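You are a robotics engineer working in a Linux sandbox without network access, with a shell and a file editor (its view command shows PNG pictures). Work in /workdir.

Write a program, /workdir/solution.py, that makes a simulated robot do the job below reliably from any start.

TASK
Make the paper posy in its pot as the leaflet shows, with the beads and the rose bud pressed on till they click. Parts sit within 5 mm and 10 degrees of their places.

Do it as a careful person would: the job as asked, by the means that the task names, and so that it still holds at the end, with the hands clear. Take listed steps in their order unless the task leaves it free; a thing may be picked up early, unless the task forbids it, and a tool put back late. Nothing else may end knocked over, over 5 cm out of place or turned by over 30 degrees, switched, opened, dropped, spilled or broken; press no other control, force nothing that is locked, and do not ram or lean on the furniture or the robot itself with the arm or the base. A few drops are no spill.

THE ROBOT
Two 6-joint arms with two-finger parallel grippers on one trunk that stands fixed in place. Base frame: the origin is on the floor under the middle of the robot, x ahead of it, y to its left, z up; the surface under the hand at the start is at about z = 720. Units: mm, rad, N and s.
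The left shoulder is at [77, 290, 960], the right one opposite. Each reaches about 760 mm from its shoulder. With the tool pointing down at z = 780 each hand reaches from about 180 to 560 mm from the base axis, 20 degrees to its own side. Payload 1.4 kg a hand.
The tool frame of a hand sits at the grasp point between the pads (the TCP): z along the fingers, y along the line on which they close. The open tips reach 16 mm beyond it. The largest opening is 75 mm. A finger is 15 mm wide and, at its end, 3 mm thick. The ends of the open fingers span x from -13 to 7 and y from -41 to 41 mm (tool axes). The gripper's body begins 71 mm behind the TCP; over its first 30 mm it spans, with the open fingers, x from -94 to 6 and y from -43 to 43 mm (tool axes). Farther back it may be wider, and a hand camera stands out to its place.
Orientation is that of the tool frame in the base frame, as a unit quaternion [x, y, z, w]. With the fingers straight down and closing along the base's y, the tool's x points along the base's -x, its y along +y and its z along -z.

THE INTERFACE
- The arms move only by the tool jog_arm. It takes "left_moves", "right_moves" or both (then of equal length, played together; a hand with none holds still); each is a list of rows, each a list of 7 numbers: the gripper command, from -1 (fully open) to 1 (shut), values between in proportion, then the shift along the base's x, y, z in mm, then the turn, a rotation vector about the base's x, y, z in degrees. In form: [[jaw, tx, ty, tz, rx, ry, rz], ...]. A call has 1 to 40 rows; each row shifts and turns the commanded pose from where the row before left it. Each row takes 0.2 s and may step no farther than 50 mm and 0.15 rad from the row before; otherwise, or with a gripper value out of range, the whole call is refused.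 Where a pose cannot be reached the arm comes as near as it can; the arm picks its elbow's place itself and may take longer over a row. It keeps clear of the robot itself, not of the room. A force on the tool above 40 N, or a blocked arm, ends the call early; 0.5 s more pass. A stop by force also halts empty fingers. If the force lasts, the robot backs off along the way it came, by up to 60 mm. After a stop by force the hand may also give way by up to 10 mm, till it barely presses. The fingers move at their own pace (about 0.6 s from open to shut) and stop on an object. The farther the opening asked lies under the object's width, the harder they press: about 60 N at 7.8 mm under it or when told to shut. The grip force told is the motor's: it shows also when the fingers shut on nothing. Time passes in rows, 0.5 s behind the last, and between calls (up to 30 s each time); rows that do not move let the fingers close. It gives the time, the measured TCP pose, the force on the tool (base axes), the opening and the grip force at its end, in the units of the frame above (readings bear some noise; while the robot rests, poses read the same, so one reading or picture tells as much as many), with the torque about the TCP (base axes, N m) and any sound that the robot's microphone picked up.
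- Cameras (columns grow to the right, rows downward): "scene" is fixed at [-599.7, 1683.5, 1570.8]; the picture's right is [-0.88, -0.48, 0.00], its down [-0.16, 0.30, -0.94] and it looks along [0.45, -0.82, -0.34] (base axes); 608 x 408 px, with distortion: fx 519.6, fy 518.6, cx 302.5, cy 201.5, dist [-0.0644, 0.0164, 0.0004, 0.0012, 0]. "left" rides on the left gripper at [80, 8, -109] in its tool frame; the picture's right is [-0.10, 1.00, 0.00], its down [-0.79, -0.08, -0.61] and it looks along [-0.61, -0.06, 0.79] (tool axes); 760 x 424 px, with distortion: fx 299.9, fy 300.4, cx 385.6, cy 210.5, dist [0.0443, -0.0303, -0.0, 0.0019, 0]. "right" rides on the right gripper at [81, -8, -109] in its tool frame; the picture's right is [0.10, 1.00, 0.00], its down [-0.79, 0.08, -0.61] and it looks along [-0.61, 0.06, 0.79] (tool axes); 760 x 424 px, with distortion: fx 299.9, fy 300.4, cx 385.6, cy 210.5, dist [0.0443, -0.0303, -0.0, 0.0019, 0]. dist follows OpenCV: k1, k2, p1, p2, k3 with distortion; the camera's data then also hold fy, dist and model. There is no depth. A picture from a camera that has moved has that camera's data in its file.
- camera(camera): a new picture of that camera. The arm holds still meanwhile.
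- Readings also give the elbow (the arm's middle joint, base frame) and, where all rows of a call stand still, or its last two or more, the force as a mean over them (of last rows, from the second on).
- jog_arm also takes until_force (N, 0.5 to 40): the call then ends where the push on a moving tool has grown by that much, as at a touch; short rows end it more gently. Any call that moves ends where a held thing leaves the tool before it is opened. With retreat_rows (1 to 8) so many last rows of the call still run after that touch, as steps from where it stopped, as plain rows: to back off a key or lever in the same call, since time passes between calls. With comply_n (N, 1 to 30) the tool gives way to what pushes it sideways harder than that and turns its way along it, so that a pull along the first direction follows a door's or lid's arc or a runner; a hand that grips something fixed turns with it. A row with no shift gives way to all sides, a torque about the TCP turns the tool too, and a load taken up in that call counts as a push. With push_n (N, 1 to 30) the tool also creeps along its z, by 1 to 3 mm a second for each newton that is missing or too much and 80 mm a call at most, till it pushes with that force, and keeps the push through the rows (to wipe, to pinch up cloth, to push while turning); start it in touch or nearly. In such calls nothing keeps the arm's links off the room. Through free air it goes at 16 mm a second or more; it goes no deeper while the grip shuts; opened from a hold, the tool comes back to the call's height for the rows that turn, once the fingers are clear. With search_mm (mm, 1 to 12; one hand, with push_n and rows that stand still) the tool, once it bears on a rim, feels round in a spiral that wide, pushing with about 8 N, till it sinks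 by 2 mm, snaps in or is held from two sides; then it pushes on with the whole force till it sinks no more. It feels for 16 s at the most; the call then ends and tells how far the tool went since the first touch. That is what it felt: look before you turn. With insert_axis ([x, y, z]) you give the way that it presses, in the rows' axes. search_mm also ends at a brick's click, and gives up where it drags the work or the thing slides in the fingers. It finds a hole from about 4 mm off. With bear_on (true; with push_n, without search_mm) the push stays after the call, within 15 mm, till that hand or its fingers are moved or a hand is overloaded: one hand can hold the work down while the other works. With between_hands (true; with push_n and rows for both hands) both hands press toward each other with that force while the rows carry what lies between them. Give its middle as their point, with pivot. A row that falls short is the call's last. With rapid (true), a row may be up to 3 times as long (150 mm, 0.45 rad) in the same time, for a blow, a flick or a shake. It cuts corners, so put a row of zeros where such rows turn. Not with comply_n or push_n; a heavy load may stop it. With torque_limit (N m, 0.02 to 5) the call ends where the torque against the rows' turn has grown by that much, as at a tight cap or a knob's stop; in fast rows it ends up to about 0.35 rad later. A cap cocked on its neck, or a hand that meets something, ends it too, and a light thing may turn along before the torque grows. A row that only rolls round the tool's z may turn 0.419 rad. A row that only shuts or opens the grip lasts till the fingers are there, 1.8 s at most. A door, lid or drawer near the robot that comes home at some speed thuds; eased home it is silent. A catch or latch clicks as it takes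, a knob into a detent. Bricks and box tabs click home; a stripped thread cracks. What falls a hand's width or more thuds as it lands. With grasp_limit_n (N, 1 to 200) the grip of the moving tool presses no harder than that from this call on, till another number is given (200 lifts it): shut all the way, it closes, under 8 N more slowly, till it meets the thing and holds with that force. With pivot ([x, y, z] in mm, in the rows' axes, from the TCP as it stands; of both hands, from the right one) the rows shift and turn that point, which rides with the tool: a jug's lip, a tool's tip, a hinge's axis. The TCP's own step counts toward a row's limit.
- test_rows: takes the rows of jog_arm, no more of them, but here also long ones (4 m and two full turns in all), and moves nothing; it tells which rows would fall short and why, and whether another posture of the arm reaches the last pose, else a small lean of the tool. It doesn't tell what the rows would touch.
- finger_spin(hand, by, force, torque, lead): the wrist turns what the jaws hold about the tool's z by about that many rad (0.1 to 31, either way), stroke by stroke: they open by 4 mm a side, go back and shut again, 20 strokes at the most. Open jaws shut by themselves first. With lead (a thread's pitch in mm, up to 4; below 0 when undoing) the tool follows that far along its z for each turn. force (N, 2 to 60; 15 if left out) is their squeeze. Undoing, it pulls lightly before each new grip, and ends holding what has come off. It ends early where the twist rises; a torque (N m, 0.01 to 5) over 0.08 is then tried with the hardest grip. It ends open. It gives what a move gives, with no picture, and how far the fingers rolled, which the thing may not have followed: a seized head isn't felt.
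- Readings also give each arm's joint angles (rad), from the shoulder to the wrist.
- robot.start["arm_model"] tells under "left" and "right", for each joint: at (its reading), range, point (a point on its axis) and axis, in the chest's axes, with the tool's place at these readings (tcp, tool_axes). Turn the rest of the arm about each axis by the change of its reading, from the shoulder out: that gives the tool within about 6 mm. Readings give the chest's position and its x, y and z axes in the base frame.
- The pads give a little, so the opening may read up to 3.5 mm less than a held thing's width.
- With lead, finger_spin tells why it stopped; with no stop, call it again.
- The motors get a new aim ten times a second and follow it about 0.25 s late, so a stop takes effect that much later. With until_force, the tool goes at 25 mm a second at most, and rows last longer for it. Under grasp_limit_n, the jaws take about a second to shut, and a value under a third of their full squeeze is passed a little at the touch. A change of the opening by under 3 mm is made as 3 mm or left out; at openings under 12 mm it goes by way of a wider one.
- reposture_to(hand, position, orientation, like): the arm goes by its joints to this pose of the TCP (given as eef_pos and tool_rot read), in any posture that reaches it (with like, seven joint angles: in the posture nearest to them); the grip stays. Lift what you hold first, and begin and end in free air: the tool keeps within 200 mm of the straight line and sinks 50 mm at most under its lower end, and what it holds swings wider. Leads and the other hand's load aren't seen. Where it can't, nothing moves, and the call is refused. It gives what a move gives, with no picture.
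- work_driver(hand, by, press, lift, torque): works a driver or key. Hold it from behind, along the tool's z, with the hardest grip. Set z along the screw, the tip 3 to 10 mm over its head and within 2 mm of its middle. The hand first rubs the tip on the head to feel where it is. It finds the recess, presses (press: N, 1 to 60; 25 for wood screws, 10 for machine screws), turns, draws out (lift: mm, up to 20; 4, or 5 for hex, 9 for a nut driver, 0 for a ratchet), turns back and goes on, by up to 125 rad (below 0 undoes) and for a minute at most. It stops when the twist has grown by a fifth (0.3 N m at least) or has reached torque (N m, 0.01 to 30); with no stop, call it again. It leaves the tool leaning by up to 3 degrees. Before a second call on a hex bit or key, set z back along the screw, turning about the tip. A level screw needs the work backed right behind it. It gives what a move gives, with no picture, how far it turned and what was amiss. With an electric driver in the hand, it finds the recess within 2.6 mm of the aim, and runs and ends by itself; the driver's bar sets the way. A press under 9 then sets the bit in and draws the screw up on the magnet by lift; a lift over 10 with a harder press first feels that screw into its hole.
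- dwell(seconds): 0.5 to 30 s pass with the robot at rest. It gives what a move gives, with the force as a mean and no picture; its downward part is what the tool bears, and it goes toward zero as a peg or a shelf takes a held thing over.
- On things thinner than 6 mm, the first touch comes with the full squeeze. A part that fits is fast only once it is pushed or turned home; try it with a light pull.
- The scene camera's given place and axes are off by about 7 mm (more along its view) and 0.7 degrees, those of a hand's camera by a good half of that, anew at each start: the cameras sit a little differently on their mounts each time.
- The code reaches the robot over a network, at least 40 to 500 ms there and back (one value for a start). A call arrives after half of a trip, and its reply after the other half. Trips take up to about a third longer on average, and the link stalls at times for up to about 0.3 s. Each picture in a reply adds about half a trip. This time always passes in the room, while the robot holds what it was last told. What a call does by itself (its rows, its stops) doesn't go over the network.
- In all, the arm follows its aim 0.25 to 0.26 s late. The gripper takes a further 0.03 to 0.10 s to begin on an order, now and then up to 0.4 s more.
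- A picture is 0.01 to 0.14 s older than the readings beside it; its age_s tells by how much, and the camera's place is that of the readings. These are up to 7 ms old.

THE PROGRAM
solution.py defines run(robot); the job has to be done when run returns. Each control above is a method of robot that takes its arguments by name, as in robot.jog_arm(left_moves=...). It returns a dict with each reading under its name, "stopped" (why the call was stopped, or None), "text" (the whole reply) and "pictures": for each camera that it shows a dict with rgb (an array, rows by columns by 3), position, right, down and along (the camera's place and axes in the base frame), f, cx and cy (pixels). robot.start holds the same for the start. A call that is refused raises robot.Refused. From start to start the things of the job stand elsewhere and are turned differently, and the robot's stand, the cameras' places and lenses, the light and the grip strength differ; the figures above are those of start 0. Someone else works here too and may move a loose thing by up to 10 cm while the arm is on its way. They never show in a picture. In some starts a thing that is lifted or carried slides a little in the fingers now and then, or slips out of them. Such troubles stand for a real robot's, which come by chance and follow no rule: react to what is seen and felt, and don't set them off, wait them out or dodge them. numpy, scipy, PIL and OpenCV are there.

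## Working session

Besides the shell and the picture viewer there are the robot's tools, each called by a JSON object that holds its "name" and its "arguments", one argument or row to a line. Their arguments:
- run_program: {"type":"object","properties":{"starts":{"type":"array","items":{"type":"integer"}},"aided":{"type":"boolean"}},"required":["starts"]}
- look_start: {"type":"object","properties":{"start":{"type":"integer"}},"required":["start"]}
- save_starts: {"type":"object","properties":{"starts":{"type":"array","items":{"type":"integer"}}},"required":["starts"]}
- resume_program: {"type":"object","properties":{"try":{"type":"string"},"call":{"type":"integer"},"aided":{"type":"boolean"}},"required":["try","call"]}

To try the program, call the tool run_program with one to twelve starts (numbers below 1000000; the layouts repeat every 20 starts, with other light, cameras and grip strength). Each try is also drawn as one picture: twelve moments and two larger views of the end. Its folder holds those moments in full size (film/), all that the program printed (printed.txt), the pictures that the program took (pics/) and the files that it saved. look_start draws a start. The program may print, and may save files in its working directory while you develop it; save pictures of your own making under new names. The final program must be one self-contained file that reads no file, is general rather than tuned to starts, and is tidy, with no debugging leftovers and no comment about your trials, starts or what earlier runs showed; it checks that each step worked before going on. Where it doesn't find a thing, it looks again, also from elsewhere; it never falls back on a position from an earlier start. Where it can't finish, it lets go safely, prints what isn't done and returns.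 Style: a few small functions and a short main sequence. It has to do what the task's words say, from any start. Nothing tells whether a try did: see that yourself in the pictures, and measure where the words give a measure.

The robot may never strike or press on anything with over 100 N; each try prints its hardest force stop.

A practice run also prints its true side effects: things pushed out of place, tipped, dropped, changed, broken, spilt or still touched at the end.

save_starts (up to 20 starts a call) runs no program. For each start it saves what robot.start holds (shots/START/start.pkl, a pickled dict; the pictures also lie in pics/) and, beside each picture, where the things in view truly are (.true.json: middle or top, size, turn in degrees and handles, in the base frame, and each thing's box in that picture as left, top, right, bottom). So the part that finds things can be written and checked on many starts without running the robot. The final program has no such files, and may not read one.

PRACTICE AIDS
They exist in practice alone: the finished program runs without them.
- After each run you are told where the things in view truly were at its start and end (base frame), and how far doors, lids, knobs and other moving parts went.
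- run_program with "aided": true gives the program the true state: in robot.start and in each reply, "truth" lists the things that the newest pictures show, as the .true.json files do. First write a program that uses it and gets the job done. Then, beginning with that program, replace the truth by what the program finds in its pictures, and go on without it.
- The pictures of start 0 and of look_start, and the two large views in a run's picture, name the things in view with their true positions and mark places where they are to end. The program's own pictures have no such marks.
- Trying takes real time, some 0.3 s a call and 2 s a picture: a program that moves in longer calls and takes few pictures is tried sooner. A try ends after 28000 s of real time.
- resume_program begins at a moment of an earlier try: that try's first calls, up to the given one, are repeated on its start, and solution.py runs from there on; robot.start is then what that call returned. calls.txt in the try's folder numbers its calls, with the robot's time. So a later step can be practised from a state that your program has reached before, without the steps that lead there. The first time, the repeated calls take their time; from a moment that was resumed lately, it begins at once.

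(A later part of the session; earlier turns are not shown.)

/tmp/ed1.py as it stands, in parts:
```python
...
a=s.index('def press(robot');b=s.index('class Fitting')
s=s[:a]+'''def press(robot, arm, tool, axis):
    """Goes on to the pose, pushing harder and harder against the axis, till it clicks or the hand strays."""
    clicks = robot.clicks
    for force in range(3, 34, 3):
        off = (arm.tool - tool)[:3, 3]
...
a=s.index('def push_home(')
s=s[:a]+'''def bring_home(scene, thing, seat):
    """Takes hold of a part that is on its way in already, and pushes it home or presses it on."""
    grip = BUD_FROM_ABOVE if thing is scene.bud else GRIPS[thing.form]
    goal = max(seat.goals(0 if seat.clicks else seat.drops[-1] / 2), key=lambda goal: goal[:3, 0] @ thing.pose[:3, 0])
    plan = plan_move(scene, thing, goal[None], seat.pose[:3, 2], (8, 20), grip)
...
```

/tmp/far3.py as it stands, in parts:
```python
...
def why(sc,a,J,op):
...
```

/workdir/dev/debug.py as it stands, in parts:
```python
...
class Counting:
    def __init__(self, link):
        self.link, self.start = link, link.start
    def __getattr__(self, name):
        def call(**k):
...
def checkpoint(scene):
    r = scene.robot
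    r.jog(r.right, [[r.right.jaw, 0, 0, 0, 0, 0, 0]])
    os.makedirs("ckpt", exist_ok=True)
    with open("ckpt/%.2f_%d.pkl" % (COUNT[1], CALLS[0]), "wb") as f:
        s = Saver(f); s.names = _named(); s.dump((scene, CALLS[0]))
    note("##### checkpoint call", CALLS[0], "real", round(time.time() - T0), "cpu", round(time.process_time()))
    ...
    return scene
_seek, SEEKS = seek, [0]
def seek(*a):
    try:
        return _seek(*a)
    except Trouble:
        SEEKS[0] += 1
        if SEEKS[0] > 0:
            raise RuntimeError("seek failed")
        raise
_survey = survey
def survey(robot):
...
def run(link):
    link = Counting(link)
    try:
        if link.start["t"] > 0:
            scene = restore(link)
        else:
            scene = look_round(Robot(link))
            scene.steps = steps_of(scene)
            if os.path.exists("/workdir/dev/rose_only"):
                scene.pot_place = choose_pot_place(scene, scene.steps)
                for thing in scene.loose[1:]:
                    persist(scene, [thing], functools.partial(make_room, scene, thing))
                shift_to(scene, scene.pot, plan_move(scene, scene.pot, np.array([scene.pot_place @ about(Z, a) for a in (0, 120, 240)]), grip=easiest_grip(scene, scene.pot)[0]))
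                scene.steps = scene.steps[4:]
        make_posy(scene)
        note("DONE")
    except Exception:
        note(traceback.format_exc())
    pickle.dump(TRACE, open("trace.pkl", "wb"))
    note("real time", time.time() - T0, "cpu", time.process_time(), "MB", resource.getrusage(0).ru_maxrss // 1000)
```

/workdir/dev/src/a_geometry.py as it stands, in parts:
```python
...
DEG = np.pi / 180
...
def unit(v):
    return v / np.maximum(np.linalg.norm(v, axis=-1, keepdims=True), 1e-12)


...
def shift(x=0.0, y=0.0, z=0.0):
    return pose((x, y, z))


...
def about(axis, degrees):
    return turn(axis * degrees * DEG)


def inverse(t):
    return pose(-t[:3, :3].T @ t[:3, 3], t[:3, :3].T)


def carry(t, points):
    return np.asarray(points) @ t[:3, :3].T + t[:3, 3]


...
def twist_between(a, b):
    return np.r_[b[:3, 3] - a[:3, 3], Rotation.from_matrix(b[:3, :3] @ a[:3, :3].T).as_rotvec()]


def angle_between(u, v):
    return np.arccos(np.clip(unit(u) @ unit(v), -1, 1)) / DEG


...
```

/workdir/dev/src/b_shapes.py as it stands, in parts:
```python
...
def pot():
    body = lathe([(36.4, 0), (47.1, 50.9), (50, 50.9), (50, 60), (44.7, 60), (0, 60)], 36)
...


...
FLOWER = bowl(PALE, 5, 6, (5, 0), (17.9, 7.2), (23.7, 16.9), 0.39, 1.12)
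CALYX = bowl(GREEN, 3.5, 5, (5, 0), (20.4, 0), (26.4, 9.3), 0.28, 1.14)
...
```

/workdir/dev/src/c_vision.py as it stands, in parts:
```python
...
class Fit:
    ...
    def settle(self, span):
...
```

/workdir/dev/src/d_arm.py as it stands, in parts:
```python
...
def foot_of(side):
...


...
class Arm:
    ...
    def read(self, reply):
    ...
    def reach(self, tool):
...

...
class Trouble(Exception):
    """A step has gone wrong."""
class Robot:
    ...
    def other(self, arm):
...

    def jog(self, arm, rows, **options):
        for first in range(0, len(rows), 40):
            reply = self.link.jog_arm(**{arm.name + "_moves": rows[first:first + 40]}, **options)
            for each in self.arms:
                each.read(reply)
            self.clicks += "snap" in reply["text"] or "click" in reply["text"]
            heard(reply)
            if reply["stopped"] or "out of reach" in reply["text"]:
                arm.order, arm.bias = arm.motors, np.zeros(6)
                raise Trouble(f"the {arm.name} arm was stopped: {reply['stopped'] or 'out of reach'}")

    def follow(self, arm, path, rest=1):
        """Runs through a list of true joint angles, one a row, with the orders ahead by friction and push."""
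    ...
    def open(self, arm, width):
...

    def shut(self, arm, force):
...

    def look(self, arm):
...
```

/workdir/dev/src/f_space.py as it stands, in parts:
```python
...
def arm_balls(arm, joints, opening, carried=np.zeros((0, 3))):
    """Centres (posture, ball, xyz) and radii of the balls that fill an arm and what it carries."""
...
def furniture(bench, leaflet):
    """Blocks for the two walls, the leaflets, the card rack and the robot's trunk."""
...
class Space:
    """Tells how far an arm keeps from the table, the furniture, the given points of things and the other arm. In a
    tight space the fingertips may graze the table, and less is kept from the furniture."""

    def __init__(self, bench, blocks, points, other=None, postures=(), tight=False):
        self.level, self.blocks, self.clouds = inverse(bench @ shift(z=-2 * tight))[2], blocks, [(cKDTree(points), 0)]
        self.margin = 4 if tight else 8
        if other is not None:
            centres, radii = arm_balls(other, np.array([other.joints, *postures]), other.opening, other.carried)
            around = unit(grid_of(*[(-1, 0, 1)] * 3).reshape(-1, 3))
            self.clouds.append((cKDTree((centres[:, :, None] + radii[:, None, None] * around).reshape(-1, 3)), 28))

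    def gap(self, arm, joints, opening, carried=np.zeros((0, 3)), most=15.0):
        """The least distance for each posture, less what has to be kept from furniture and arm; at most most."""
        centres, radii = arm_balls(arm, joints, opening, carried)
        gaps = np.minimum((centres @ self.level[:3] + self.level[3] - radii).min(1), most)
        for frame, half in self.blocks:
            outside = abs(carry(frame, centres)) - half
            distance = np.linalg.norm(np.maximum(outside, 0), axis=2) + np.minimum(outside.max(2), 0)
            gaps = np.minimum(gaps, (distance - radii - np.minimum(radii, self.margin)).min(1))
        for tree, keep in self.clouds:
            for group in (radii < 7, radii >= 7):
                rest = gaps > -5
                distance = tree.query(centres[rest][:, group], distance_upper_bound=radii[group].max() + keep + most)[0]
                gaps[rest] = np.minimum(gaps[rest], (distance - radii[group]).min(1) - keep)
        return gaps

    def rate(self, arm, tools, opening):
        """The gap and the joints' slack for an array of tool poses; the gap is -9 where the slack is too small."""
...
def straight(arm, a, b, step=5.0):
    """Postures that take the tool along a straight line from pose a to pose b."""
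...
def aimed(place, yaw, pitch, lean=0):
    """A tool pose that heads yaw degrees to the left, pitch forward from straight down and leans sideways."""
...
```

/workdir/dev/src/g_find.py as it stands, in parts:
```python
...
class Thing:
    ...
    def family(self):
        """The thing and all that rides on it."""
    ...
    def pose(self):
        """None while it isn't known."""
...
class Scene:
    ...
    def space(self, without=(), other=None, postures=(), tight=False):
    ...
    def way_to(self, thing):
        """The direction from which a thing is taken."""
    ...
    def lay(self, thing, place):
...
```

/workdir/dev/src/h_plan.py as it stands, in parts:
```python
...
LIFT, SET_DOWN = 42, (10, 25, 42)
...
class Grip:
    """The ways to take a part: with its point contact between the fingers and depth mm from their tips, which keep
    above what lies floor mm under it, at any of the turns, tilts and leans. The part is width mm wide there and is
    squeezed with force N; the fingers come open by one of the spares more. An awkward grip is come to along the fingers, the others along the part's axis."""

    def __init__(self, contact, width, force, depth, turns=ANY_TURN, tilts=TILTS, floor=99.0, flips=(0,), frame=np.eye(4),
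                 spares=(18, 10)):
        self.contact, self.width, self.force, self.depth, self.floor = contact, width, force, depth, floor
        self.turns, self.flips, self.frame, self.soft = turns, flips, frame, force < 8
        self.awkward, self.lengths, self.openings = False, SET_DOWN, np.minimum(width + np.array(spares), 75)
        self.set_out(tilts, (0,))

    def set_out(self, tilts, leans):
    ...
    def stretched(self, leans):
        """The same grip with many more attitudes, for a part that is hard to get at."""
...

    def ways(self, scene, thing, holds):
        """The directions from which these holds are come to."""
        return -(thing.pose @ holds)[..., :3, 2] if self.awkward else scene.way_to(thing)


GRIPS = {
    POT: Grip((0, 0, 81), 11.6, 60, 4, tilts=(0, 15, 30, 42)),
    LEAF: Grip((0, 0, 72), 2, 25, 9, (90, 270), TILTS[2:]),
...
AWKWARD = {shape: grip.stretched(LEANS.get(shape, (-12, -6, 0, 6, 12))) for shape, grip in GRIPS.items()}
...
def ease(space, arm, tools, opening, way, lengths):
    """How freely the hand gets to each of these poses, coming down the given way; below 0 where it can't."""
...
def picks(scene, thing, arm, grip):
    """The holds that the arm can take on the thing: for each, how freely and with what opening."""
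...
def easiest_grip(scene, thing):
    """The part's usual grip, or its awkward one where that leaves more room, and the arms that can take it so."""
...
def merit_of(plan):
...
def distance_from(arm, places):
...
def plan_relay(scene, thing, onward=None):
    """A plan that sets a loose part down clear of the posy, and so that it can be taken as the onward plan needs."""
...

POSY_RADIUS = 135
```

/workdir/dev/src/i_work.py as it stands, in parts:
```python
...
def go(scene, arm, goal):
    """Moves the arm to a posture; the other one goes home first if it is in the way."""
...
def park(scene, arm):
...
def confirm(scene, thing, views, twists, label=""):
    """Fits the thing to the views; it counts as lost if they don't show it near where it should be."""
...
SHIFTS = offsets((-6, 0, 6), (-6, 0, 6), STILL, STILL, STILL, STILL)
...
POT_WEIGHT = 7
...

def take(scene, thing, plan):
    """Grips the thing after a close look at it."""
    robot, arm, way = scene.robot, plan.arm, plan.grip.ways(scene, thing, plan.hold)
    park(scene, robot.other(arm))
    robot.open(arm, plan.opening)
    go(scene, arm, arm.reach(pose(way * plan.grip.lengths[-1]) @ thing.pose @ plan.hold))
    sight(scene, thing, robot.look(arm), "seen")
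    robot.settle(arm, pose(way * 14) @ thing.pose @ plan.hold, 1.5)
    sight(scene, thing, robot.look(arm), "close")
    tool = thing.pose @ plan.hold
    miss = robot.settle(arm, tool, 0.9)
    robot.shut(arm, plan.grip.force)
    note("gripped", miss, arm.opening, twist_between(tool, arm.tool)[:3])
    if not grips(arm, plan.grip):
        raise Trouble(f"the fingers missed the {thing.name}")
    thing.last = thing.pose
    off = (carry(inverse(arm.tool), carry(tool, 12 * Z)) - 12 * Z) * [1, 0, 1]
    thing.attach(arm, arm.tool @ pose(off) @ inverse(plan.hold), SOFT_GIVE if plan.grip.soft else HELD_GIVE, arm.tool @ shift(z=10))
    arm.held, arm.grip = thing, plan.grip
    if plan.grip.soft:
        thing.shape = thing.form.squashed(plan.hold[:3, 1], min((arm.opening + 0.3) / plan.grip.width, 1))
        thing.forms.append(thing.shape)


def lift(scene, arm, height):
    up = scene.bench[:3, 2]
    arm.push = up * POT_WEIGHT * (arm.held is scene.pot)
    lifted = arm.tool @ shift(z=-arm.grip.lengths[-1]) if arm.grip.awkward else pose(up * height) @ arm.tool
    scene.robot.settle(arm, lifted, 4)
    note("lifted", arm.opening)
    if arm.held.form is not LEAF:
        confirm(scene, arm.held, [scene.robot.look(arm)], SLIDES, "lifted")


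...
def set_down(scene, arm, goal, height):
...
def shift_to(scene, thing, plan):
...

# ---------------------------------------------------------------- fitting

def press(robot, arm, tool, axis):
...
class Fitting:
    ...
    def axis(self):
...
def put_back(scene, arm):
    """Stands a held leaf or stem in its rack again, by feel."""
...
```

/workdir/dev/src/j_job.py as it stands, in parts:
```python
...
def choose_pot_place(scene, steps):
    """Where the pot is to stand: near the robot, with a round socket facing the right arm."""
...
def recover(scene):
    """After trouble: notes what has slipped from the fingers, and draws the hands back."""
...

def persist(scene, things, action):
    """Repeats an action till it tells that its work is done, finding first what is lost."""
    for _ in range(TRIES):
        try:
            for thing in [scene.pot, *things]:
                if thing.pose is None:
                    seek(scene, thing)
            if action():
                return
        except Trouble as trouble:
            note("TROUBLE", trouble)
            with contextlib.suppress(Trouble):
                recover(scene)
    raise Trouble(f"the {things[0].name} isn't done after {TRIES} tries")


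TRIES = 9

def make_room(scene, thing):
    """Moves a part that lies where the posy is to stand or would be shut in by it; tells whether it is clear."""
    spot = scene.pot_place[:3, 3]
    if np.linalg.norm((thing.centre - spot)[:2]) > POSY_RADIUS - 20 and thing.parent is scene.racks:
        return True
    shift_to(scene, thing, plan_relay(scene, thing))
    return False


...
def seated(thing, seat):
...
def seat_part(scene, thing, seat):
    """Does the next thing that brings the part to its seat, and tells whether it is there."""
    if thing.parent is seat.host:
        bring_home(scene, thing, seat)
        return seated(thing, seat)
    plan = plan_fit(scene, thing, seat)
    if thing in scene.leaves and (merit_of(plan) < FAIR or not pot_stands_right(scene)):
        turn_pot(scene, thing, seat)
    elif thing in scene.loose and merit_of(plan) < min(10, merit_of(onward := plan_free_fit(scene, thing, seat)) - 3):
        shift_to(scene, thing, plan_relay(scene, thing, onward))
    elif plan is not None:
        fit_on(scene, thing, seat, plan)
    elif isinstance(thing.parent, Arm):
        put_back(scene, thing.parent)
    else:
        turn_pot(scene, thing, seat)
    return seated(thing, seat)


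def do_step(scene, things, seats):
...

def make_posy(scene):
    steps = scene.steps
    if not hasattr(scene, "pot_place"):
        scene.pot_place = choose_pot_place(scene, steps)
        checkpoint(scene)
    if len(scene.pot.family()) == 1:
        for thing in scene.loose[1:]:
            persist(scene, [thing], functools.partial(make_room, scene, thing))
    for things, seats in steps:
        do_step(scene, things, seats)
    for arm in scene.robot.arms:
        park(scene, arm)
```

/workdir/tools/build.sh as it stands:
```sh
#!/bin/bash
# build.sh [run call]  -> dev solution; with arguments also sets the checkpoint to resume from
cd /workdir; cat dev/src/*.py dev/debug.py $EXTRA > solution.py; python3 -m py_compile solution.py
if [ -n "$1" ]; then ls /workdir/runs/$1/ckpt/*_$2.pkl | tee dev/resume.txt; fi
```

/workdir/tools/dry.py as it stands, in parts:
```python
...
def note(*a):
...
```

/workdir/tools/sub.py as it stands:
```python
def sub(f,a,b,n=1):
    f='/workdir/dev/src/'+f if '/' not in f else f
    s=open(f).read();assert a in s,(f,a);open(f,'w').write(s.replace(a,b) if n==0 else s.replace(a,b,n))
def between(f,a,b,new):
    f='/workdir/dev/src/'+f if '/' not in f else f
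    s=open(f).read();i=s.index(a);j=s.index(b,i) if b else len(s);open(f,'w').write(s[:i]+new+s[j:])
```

```bash
cd /workdir; export OMP_NUM_THREADS=1 OPENBLAS_NUM_THREADS=1; cat > /tmp/b2.py <<'E'
exec(open('/tmp/far3.py').read().split("if __name__")[0])
for s,b in ((9,(161,303)),(2,(184,267))):
    sc=read_scene(f'/tmp/fail{s}.pkl')
    th=min(sc.loose,key=lambda t:np.linalg.norm(carry(inverse(sc.bench),t.centre)[:2]-b));g=AWKWARD[th.form];a=sc.robot.left
    print(s,th.name,distance_from(a,th.centre),easiest_grip(sc,th)[1],[len(picks(sc,th,a,g)[0]) for a in sc.robot.arms])
    sp=sc.space(tight=True);T=th.pose@g.tools;op=g.width+6
    gaps,slack=sp.rate(a,T,op)
    for k in np.argsort(-gaps)[:4]:
        print(' pitch',angle_between(T[k,:3,2],-Z).round(),'ylift',T[k,2,1].round(2),'gap',gaps[k].round(1),'slack',slack[k].round(2),why(sc,a,a.reach(T[k]),op))
        for l in (10,25): 
            J=a.reach(T[k]@shift(z=-l));print('    back',l,sp.gap(a,J,op),a.slack(J),why(sc,a,J,op))
E
python /tmp/b2.py
```

```text
9 bead 663.0036005310332 [] [0, 0]
 pitch 42.0 ylift -0.11 gap 1.4 slack 0.06 ['table 1 r1@[4, 12, 14]', 'trunk 1 r40@[253, 136, -557]', 'racks 1 r22@[86, 0, -120]', 'bead 3 r1@[4, 12, 14]']
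    back 10 [6.65] 0.2606773704896649 ['cards 3 r14@[-5, 41, -73]']
    back 25 [-1.39] 0.4336840204141982 ['cards -5 r14@[-5, 41, -73]']
 pitch 42.0 ylift -0.11 gap 0.2 slack 0.09 ['table 1 r1@[4, 12, 14]', 'crack -4 r22@[86, 16, -120]', 'cards -2 r22@[86, 16, -120]', 'trunk 1 r40@[266, 77, -562]', 'bead 3 r1@[3, 12, 14]']
    back 10 [0.66] 0.27772372837796844 ['crack 1 r22@[86, 16, -120]', 'cards -3 r22@[86, 16, -120]']
    back 25 [-1.32] 0.44791800940834603 ['cards -5 r22@[86, 16, -120]']
 pitch 45.0 ylift -0.0 gap -0.6 slack 0.32 ['table 2 r1@[4, 12, 14]', 'crack -5 r22@[86, 16, -120]', 'cards 2 r22@[86, 16, -120]', 'racks 1 r22@[86, 0, -120]', 'bead 3 r2@[2, -13, 11]']
    back 10 [1.68] 0.4386434850590891 ['crack -2 r22@[86, 16, -120]', 'cards 2 r22@[86, 16, -120]', 'racks 5 r22@[86, 0, -120]', 'bead 6 r1@[1, 12, 14]']
    back 25 [-0.37] 0.5777589316741708 ['crack 4 r22@[86, 16, -120]', 'cards -4 r14@[-5, 41, -73]']
 pitch 43.0 ylift -0.21 gap -1.2 slack 0.24 ['table 0 r1@[4, 12, 14]', 'cards -2 r35@[-44, 0, -138]', 'trunk 5 r40@[218, 166, -566]', 'racks -1 r22@[86, 0, -120]', 'bead 3 r1@[3, 12, 14]']
    back 10 [0.54] 0.37631252062021614 ['cards -3 r35@[-44, 0, -138]']
    back 25 [-5.21] 0.5225764336202839 ['cards -9 r14@[-5, 41, -73]']
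2 middle cup 687.1037966681034 [] [0, 0]
 pitch 51.0 ylift -0.21 gap 0.0 slack 0.27 ['crack 2 r22@[86, 16, -120]', 'cards -0 r35@[-44, 0, -175]', 'trunk 5 r40@[211, -11, -609]', 'racks 0 r22@[86, 0, -120]', 'middle cup 3 r2@[0, -26, 11]']
    back 10 [1.93] 0.4055552931675128 ['crack 0 r22@[86, 16, -120]', 'cards 1 r35@[-44, 0, -175]', 'racks 2 r22@[86, 0, -120]', 'middle cup 5 r1@[-2, 26, 14]']
    back 25 [4.45] 0.5608669315437151 ['crack 0 r22@[86, 16, -120]', 'cards 2 r35@[-44, 0, -138]']
 pitch 50.0 ylift -0.11 gap -1.3 slack 0.26 ['crack 4 r22@[86, 16, -120]', 'trunk 5 r40@[212, 12, -608]', 'racks -1 r22@[86, 0, -120]', 'middle cup 3 r2@[-1, -26, 8]']
    back 10 [0.33] 0.3954818921520944 ['crack 3 r22@[86, 16, -120]', 'racks 0 r22@[86, 0, -120]', 'middle cup 4 r1@[1, -26, 14]']
    back 25 [8.34] 0.5526842477637925 ['crack 4 r22@[86, 16, -120]', 'cards 5 r22@[86, 16, -120]']
 pitch 50.0 ylift 0.1 gap -2.4 slack 0.25 ['leaflet -1 r14@[-81, -41, -73]', 'crack -6 r22@[86, 16, -120]', 'cards 0 r22@[86, 16, -120]', 'trunk 5 r40@[213, -5, -608]', 'middle cup 3 r2@[-4, 26, 11]']
    back 10 [-1.15] 0.3929313770426741 ['leaflet 2 r14@[-81, -41, -73]', 'crack -5 r22@[86, 16, -120]', 'cards -2 r22@[86, 16, -120]', 'middle cup 4 r1@[-4, -26, 14]']
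    back 25 [-0.74] 0.5505944074997344 ['crack -0 r22@[86, 16, -120]', 'cards -5 r22@[86, 16, -120]']
 pitch 50.0 ylift -0.0 gap -2.6 slack 0.23 ['trunk 4 r40@[214, 35, -606]', 'racks -3 r22@[86, 0, -120]', 'middle cup 4 r2@[-4, 26, 11]']
    back 10 [-1.3] 0.3784839737301555 ['crack 6 r22@[86, 16, -120]', 'racks -1 r22@[86, 0, -120]', 'middle cup 4 r1@[0, -26, 14]']
    back 25 [7.29] 0.5386469480663088 []
```

```bash
cd /workdir; export OMP_NUM_THREADS=1 OPENBLAS_NUM_THREADS=1; cat > /tmp/ed7.py <<'E'
exec(open('/workdir/tools/sub.py').read())
sub('f_space.py','''    tight space the fingertips may graze the table, and less is kept from the furniture."""''','''    tight space the fingertips may graze the table, and the hand comes closer to everything."""''')
sub('f_space.py',"        self.margin = 4 if tight else 8\n","        self.margin, self.leeway = (4, 3) if tight else (8, 0)\n")
sub('f_space.py','''        centres, radii = arm_balls(arm, joints, opening, carried)
        gaps =''','''        centres, radii = arm_balls(arm, joints, opening, carried)
        radii = radii - self.leeway * (radii > 20)
        gaps =''')
between('h_plan.py','    def ways(self','GRIPS = {','''    def ways(self, scene, thing, holds):
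        """The directions from which these holds are come to."""
        way, (_, across, along) = scene.way_to(thing), np.moveaxis((thing.pose @ holds)[..., :3, :3], -1, 0)
        return unit(way - across * (across @ way)[..., None] - along) if self.awkward else way


''')
sub('h_plan.py',"An awkward grip is come to along the fingers, the others along the part's axis.","An awkward grip is come to aslant, the others along the part's axis.")
sub('i_work.py','''def lift(scene, arm, height):
    up = scene.bench[:3, 2]
    arm.push = up * POT_WEIGHT * (arm.held is scene.pot)
    lifted = arm.tool @ shift(z=-arm.grip.lengths[-1]) if arm.grip.awkward else pose(up * height) @ arm.tool
    scene.robot.settle(arm, lifted, 4)
''','''def lift(scene, arm, step):
    arm.push = scene.bench[:3, 2] * POT_WEIGHT * (arm.held is scene.pot)
    scene.robot.settle(arm, pose(step) @ arm.tool, 4)
''')
sub('i_work.py','''        take(scene, thing, plan)
        lift(scene, plan.arm, height)
''','''        way = plan.grip.ways(scene, thing, plan.hold)
        take(scene, thing, plan)
        lift(scene, plan.arm, way * min(height, plan.grip.lengths[-1]))
''')
E
python /tmp/ed7.py; (python tools/dry.py -v 2 > /tmp/d2.txt 2>&1 &); python tools/dry.py -v 9 | grep -v "fit" ; sleep 20; grep -v "fit" /tmp/d2.txt
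```

```text
===== move star flower right 18.6 [ 389.  -470.1] 3
===== move pot right 15.6 [ 386.4 -100. ] 4
===== move pot right 17.7 [ 386.4 -100. ] 9
===== move bead left 10.7 [400.   79.7] 41
===== bring home bud right 17.0 tilt 10.0 21.6 60
9 DONE cpu 62 rows s 911 moves 4 low ['move bead left 10.7 [400.   79.7]'] []
===== move large cup right 18.6 [ 346.3 -505.8] 4
===== move pot right 17.4 [381.2 -96.2] 6
===== move pot right 17.7 [381.2 -96.2] 11
===== move bead left 9.9 [343.   54.3] 41
===== move middle cup left 12.2 [353.2  74.2] 53
===== move small cup right 15.6 [ 428.3 -336.7] 59
===== move bud right 12.6 [341.6  81.2] 63
===== bring home bud right 17.0 tilt 10.0 21.6 65
2 DONE cpu 67 rows s 1018 moves 7 low ['move bead left 9.9 [343.   54.3]'] []
```

```bash
cd /workdir; export OMP_NUM_THREADS=1 OPENBLAS_NUM_THREADS=1; cat > /tmp/b3.py <<'E'
exec(open('/tmp/far3.py').read().split("if __name__")[0])
sc=read_scene('/tmp/fail5.pkl');th=sc.calyx;a=sc.robot.left
print(th.pose[:3,3],distance_from(a,th.centre),sc.bench[:3,3],carry(inverse(sc.bench),sc.leaflet[:3,3]),[t for t in truth(5) if 'calyx' in t['name']])
inward=unit((foot_of(-1)[:3,3]-th.centre)*[1,1,0]);head=np.degrees(np.arctan2(-inward[1],-inward[0]))
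par=np.array(list(itertools.product(np.arange(-24,25,3)+head,range(36,66,2),range(-120,121,8))))
R=np.array([aimed((0,0,0),y,p)@about(Z,r) for y,p,r in par])
sp=sc.space([th],tight=True)
for d,h in ((-4,3.5),(0,3.5),(6,3.5),(12,2),(20,5)):
  for op in (0,):
    low=np.min([carry(t,[(sx*6,sy*(3+op/2),15) for sx in(-1,1) for sy in(-1,1)])[:,2].min() for t in R[:1]])
    C=np.array([(sx*6,sy*(3+op/2),15) for sx in(-1,1) for sy in(-1,1)]);W=np.einsum('nij,kj->nki',R[:,:3,:3],C);tip=W[np.arange(len(W)),W[:,:,2].argmin(1)]
    T=R.copy();T[:,:3,3]=th.pose[:3,3]+inward*d+Z*h-tip
    g,s=sp.rate(a,T,op)
    for k in np.argsort(-g)[:3]: print(d,op,(par[k]-[head,0,0]).round(),g[k].round(1),s[k].round(2),why(sc,a,a.reach(T[k]),op) if g[k]>-9 else '')
g=AWKWARD[CALYX].stretched((-5,0,5));g.turns=range(0,360,3);g.set_out(range(40,62,2),(-8,-4,0,4,8));T=th.pose@g.tools;sp=sc.space(tight=True);ga,s=sp.rate(a,T,58)
for k in np.argsort(-ga)[:3]: print('grip',angle_between(T[k,:3,2],-Z).round(),ga[k].round(1),s[k].round(2),why(sc,a,a.reach(T[k]),58) if ga[k]>-9 else '')
E
python /tmp/b3.py
```

```text
[739.66 101.25 709.26] 708.1746270162934 [ 533.83 -169.84  712.15] [100.69  -1.     0.  ] [{'name': 'rose calyx', 'centre': [748.0, 97.0, 725.0], 'size': [50.0, 52.0, 10.0], 'yaw': -29.0, 'tilt': 0, 'foot_top_z': [720.0, 730.0]}]
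-4 0 [ 18.  56. -48.] 5.3 0.29 ['table 2 r22@[86, 16, -120]', 'trunk 5 r40@[-57, 228, -627]', 'calyx 1 r1@[4, 2, 14]']
-4 0 [ 12.  54. -48.] 5.3 0.2 ['table 3 r1@[4, 2, 14]', 'cards 2 r36@[-54, 7, -239]', 'trunk 3 r40@[12, 212, -635]', 'calyx 1 r1@[4, 2, 14]']
-4 0 [ 21.  56. -48.] 5.3 0.27 ['table 2 r22@[86, 16, -120]', 'trunk 4 r40@[-83, 245, -618]', 'calyx 1 r1@[4, 2, 14]']
0 0 [  9.  54. -40.] 5.3 0.21 ['table 2 r22@[86, 16, -120]', 'cards 3 r36@[-50, 6, -240]', 'trunk 4 r40@[62, 184, -637]', 'calyx 2 r1@[4, 2, 14]']
0 0 [ 12.  54. -40.] 5.3 0.22 ['table 2 r22@[86, 16, -120]', 'trunk 4 r40@[39, 206, -632]', 'calyx 2 r1@[4, 2, 14]']
0 0 [ 15.  54. -40.] 5.3 0.21 ['table 2 r22@[86, 16, -120]', 'trunk 4 r40@[16, 227, -626]', 'calyx 2 r1@[4, 2, 14]']
6 0 [  9.  54. -40.] 5.2 0.33 ['table 2 r22@[86, 16, -120]', 'cards 2 r35@[-44, 0, -175]', 'racks 3 r22@[86, 16, -120]', 'calyx 1 r1@[4, 2, 14]']
6 0 [ 12.  52. -40.] 5.2 0.22 ['table 3 r1@[4, 2, 14]', 'trunk 5 r40@[54, 217, -623]', 'racks 6 r22@[86, 16, -120]', 'calyx 1 r1@[4, 2, 14]']
6 0 [ 15.  54. -40.] 5.2 0.33 ['table 2 r22@[86, 16, -120]', 'calyx 1 r1@[4, 2, 14]']
12 0 [ 18.  54. -40.] 3.7 0.41 ['table 0 r22@[86, 16, -120]', 'racks 3 r22@[86, 16, -120]', 'calyx 2 r1@[4, 2, 14]']
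12 0 [ 21.  52. -40.] 3.7 0.3 ['table 2 r1@[4, 2, 14]', 'calyx 2 r1@[4, 2, 14]']
12 0 [ 24.  54. -40.] 3.7 0.36 ['table 0 r22@[86, 16, -120]', 'leaflet 4 r14@[-5, -41, -73]', 'calyx 2 r1@[4, 2, 14]']
20 0 [ 24.  50. -40.] 6.6 0.31 ['table 5 r1@[4, 2, 14]', 'racks 4 r22@[86, 16, -120]', 'calyx 2 r1@[4, 2, 14]']
20 0 [ 24.  52. -48.] 6.6 0.47 ['table 5 r1@[4, 2, 14]', 'calyx 2 r1@[4, 2, 14]']
20 0 [ 24.  54. -48.] 6.5 0.53 ['table 5 r1@[4, 2, 14]', 'calyx 2 r1@[4, 2, 14]']
grip 53.0 -0.5 0.08 ['table -6 r22@[86, 16, -120]', 'leaflet -3 r10@[-80, -43, -49]', 'crack -1 r22@[86, 16, -120]', 'trunk 1 r40@[177, 23, -636]', 'calyx 4 r1@[-4, -31, 14]']
grip 54.0 -0.6 0.13 ['table -6 r22@[86, 16, -120]', 'leaflet -3 r14@[-5, -41, -73]', 'trunk 3 r40@[131, 179, -620]', 'racks -2 r22@[86, 16, -120]', 'calyx 4 r1@[4, -31, 14]']
grip 54.0 -0.6 0.18 ['table -6 r22@[86, 16, -120]', 'leaflet -0 r10@[-3, -43, -49]', 'trunk 4 r40@[140, 149, -626]', 'racks -1 r22@[86, 16, -120]', 'calyx 4 r1@[4, -31, 14]']
```

{"name": "look_start", "arguments": {
  "start": 5
}}

```text
t: 0.0
left_eef_pos: [285.4, 425.5, 963.8]
left_tool_rot: [-0.001, 1.0, 0.008, -0.001]
left_force: [-0.3, -0.2, 0.8]
left_torque: [0.0, -0.02, -0.01]
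left_width: 74.9
left_grip_force: 0.1
left_joint angles: [-0.428, 0.094, 0.0, 1.792, 1.251, 1.587, -0.426]
left_elbow: [101.0, 318.9, 1223.0]
right_eef_pos: [344.3, -240.2, 965.4]
right_tool_rot: [0.0, 1.0, 0.003, 0.001]
right_force: [0.3, -0.3, 0.0]
right_torque: [0.02, 0.01, 0.0]
right_width: 74.9
right_grip_force: 0.1
right_joint angles: [0.178, 0.236, 0.0, 1.62, 1.286, 1.567, 0.178]
right_elbow: [140.0, -286.1, 1217.0]
chest position: [0.0, -0.0, 960.1]
chest axes: [[1.0, 0.0, 0.0], [0.0, 1.0, 0.0], [0.0, 0.0, 1.0]]
pictures: runs/026_start5/pics/000_scene.png, runs/026_start5/pics/000_right.png, runs/026_start5/pics/000_left.png
```

```bash
cd /workdir; for s in 14 15 17 18; do grep -h "checkpoint" runs/020_start$s/log.txt | sed 's/\[[0-9]*\]//' | awk '{printf "%s/%s ", $1, $7}'; echo; done; for s in 11 12; do grep -h "checkpoint" runs/019_start$s/log.txt | sed 's/\[[0-9]*\]//' | awk '{printf "%s/%s ", $1, $7}'; echo; done; stat -c '%y %n' runs/020_start*/log.txt runs/020_start*/ckpt | cut -c12-19,36-
```

```text
128/131 310/265 430/368 513/440 627/546 715/613 786/680 872/752 949/821 1017/881 1092/960 1179/1104 1266/1239 1347/1369 1423/1461 1502/1573 1577/1676 
136/139 217/199 346/306 425/377 551/487 638/563 722/634 823/717 906/789 984/863 1066/949 1157/1085 1252/1226 1343/1354 1473/1530 1550/1621 1627/1719 
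120/136 152/160 490/517 569/582 675/682 744/747 812/812 894/883 969/960 1041/1039 1105/1108 1182/1226 1255/1330 1345/1478 1413/1565 1497/1664 1572/1764 
139/153 243/231 364/341 446/416 574/530 657/598 746/678 817/738 895/807 969/875 1058/973 1154/1132 1246/1248 1332/1390 1421/1495 1678/1806 1758/1910 
112/102 186/165 287/255 355/323 475/433 542/501 
118/102 159/136 264/237 368/339 488/453 618/599 
00:09:48 runs/020_start14/log.txt
00:16:37 runs/020_start15/log.txt
23:26:30 runs/020_start16/log.txt
00:05:43 runs/020_start17/log.txt
00:23:07 runs/020_start18/log.txt
23:27:16 runs/020_start19/log.txt
23:48:15 runs/020_start14/ckpt
23:49:12 runs/020_start15/ckpt
23:49:57 runs/020_start17/ckpt
23:52:10 runs/020_start18/ckpt
23:24:11 runs/020_start19/ckpt
```

```bash
cd /workdir; export OMP_NUM_THREADS=1 OPENBLAS_NUM_THREADS=1; cat > /tmp/ed8.py <<'E'
exec(open('/workdir/tools/sub.py').read())
sub('h_plan.py','''POSY_RADIUS = 135
''','''def plan_drag(scene, thing):
    """An arm, its pose with the shut fingertips on the hub of a flat part, and a step that pulls the part nearer."""
    space, up, plans = scene.space([thing], tight=True), scene.bench[:3, 2], []
    angles = list(itertools.product(range(-180, 180, 9), range(0, 61, 6), range(-120, 121, 20)))
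    tools = np.array([aimed(carry(thing.pose, Z * (3.5 + 6 * np.sin(pitch * DEG))), yaw, pitch) @ about(Z, roll) @ shift(z=-15)
                      for yaw, pitch, roll in angles])
    skin = carry(shift(z=6) @ thing.pose, thing.form.skin[::5])
    for arm in scene.robot.arms:
        merits = ease(space, arm, tools, 0, up, (10, 25)) - 0.02 * np.array(angles)[:, 1]
        inward = unit(np.cross(up, np.cross((foot_of(arm.side) - thing.pose)[:3, 3], up)))
        for k, angle, length in itertools.product(np.argsort(-merits)[:12], (0, -25, 25, -50, 50), (70, 45)):
            step = carry(about(up, angle), inward * length)
            path = straight(arm, tools[k], pose(step) @ tools[k], 10)
            if merits[k] > 0 and arm.slack(path).min() > 0.06:
                gap = space.gap(arm, path, 0, carry(inverse(tools[k]), skin)).min()
                plans.append((min(gap, merits[k]) + length / 20 - abs(angle) / 40 if gap > 0 else -9, arm, tools[k], step))
    merit, *plan = max(plans, key=lambda plan: plan[0], default=[-9])
    if merit < 0:
        raise Trouble(f"there is no way to get at the {thing.name}")
    return plan


POSY_RADIUS = 135
''')
sub('i_work.py','''# ---------------------------------------------------------------- fitting
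''','''def drag(scene, thing):
    """Slides a flat part out of a place where it can't be gripped."""
    robot, up, (arm, tool, step) = scene.robot, scene.bench[:3, 2], plan_drag(scene, thing)
    note("===== drag", thing.name, arm.name, step)
    hold = inverse(thing.pose) @ tool
    park(scene, robot.other(arm))
    robot.shut(arm, 20)
    go(scene, arm, arm.reach(pose(up * 25) @ tool))
    confirm(scene, thing, [robot.look(arm)], SHIFTS, "seen")
    tool = thing.pose @ hold
    robot.settle(arm, pose(up * 4) @ tool, 1.2)
    arm.push = -4 * up
    robot.follow(arm, straight(arm, arm.tool, tool, 2), rest=2)
    robot.follow(arm, straight(arm, tool, pose(step) @ tool, 2))
    note("dragged", twist_between(pose(step) @ tool, arm.tool)[:3], arm.force)
    arm.push = np.zeros(3)
    scene.lay(thing, pose(step) @ thing.pose)
    robot.follow(arm, straight(arm, arm.tool, pose(up * 25) @ arm.tool), rest=2)
    confirm(scene, thing, [robot.look(arm)], SHIFTS, "dragged")


def relay(scene, thing, onward=None):
    """Brings a loose part to a better place on the table."""
    plan = plan_relay(scene, thing, onward)
    if plan is None and thing.form in (CALYX, FLOWER) and thing.parent is scene.racks:
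        drag(scene, thing)
    else:
        shift_to(scene, thing, plan)


# ---------------------------------------------------------------- fitting
''')
sub('j_job.py',"shift_to(scene, thing, plan_relay(scene, thing))","relay(scene, thing)")
sub('j_job.py',"shift_to(scene, thing, plan_relay(scene, thing, onward))","relay(scene, thing, onward)")
E
python /tmp/ed8.py; python tools/dry.py -v 5 | grep -v "fit"; cat > /tmp/b4.py <<'E'
exec(open('/workdir/tools/lib.py').read())
sc,V=scene_at('019_start0',67);th=[f for f in sc.flowers if f.pose[1,3]<-490 and f.pose[0,3]>400][0]
t=time.process_time();print(merit_of(plan_relay(sc,th)));arm,tool,step=plan_drag(sc,th);print(arm.name,angle_between(tool[:3,2],-Z),step,time.process_time()-t)
E
python /tmp/b4.py
```

```text
===== move star flower right 18.6 [ 428.8 -229.8] 3
===== move pot right 17.7 [388.9 -99.8] 4
===== move pot right 17.7 [388.9 -99.8] 10
===== move bead right 10.4 [ 428.8 -269.8] 49
===== drag calyx left [-44.5  -6.8   0.5] 57
===== drag calyx left [-69.5  -8.7   0.8] 59
===== bring home bud right 16.5 tilt 10.0 21.6 71
5 DONE cpu 72 rows s 964 moves 4 low ['move bead right 10.4 [ 428.8 -269.8]'] []
-50
right 30.000000000000004 [-44.86   3.51   0.74] 1.589824544
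```

```bash
cd /workdir; export OMP_NUM_THREADS=1 OPENBLAS_NUM_THREADS=1; cat > /tmp/ed9.py <<'E'
exec(open('/workdir/tools/sub.py').read())
between('j_job.py','def persist(','TRIES = 9','''def persist(scene, things, action):
    """Repeats an action till it tells that its work is done, finding first what is lost."""
    for _ in range(TRIES):
        for thing in [scene.pot, *things]:
            if thing.pose is None:
                seek(scene, thing)
        try:
            if action():
                return
        except Trouble as trouble:
            note("TROUBLE", trouble)
            with contextlib.suppress(Trouble):
                recover(scene)
    raise Trouble(f"the {things[0].name} isn't done after {TRIES} tries")


''')
between('j_job.py','def make_posy(',None,'''def make_posy(scene):
    steps = scene.steps
    if not hasattr(scene, "pot_place"):
        scene.pot_place = choose_pot_place(scene, steps)
        checkpoint(scene)
    if len(scene.pot.family()) == 1:
        for thing in scene.loose[1:]:
            persist(scene, [thing], functools.partial(make_room, scene, thing))
    for things, seats in steps:
        do_step(scene, things, seats)


def empty_hand(scene, arm):
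    if arm.held is scene.pot:
        set_down(scene, arm, scene.pot.last, LIFT)
    elif arm.held in scene.loose:
        relay(scene, arm.held)
    elif arm.held is not None:
        put_back(scene, arm)


def finish(scene):
    """Empties the hands, takes them out of the way and tells what isn't done."""
    for action, arm in itertools.product((empty_hand, empty_hand, park, park), scene.robot.arms):
        with contextlib.suppress(Trouble):
            action(scene, arm)
    missing = [thing.name for things, seats in scene.steps for thing in things if not any(seated(thing, seat) for seat in seats)]
    print(f"Not in place: {', '.join(missing)}." if missing else "The posy is finished.")
''')
sub('d_arm.py','''            reply = self.link.jog_arm(**{arm.name + "_moves": rows[first:first + 40]}, **options)
''','''            try:
                reply = self.link.jog_arm(**{arm.name + "_moves": rows[first:first + 40]}, **options)
            except self.link.Refused as refusal:
                reply = dict(self.link.dwell(seconds=0.5), stopped=str(refusal))
''')
sub('/workdir/dev/debug.py','''        self.link, self.start = link, link.start
''','''        self.link, self.start, self.Refused = link, link.start, link.Refused
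''')
between('/workdir/dev/debug.py','_seek, SEEKS','_survey = survey','')
sub('/workdir/dev/debug.py','''    link = Counting(link)
''','''    link, scene = Counting(link), None
''')
sub('/workdir/dev/debug.py','''        note(traceback.format_exc())
''','''        note(traceback.format_exc())
    try:
        finish(scene)
    except Exception:
        note(traceback.format_exc())
''')
E
python /tmp/ed9.py; rm dev/rose_only; tools/build.sh; cat tools/sum.sh
```

```text
#!/bin/bash
# sum.sh RUN : short summary of each start of a run
for d in /workdir/runs/$1_start*; do echo "== $(basename $d): $(grep -c '===== fit' $d/log.txt) fits; last: $(grep '=====' $d/log.txt | tail -1 | cut -c1-70)"; grep -h "TROUBLE\|Trouble:\|Error\|real time\|DONE\|HEARD" $d/log.txt | grep -v "heard: snap'\]" | sed 's/^\[[0-9]*\]//' | cut -c1-170 | uniq -f1 -c | head -${2:-12}; done
```

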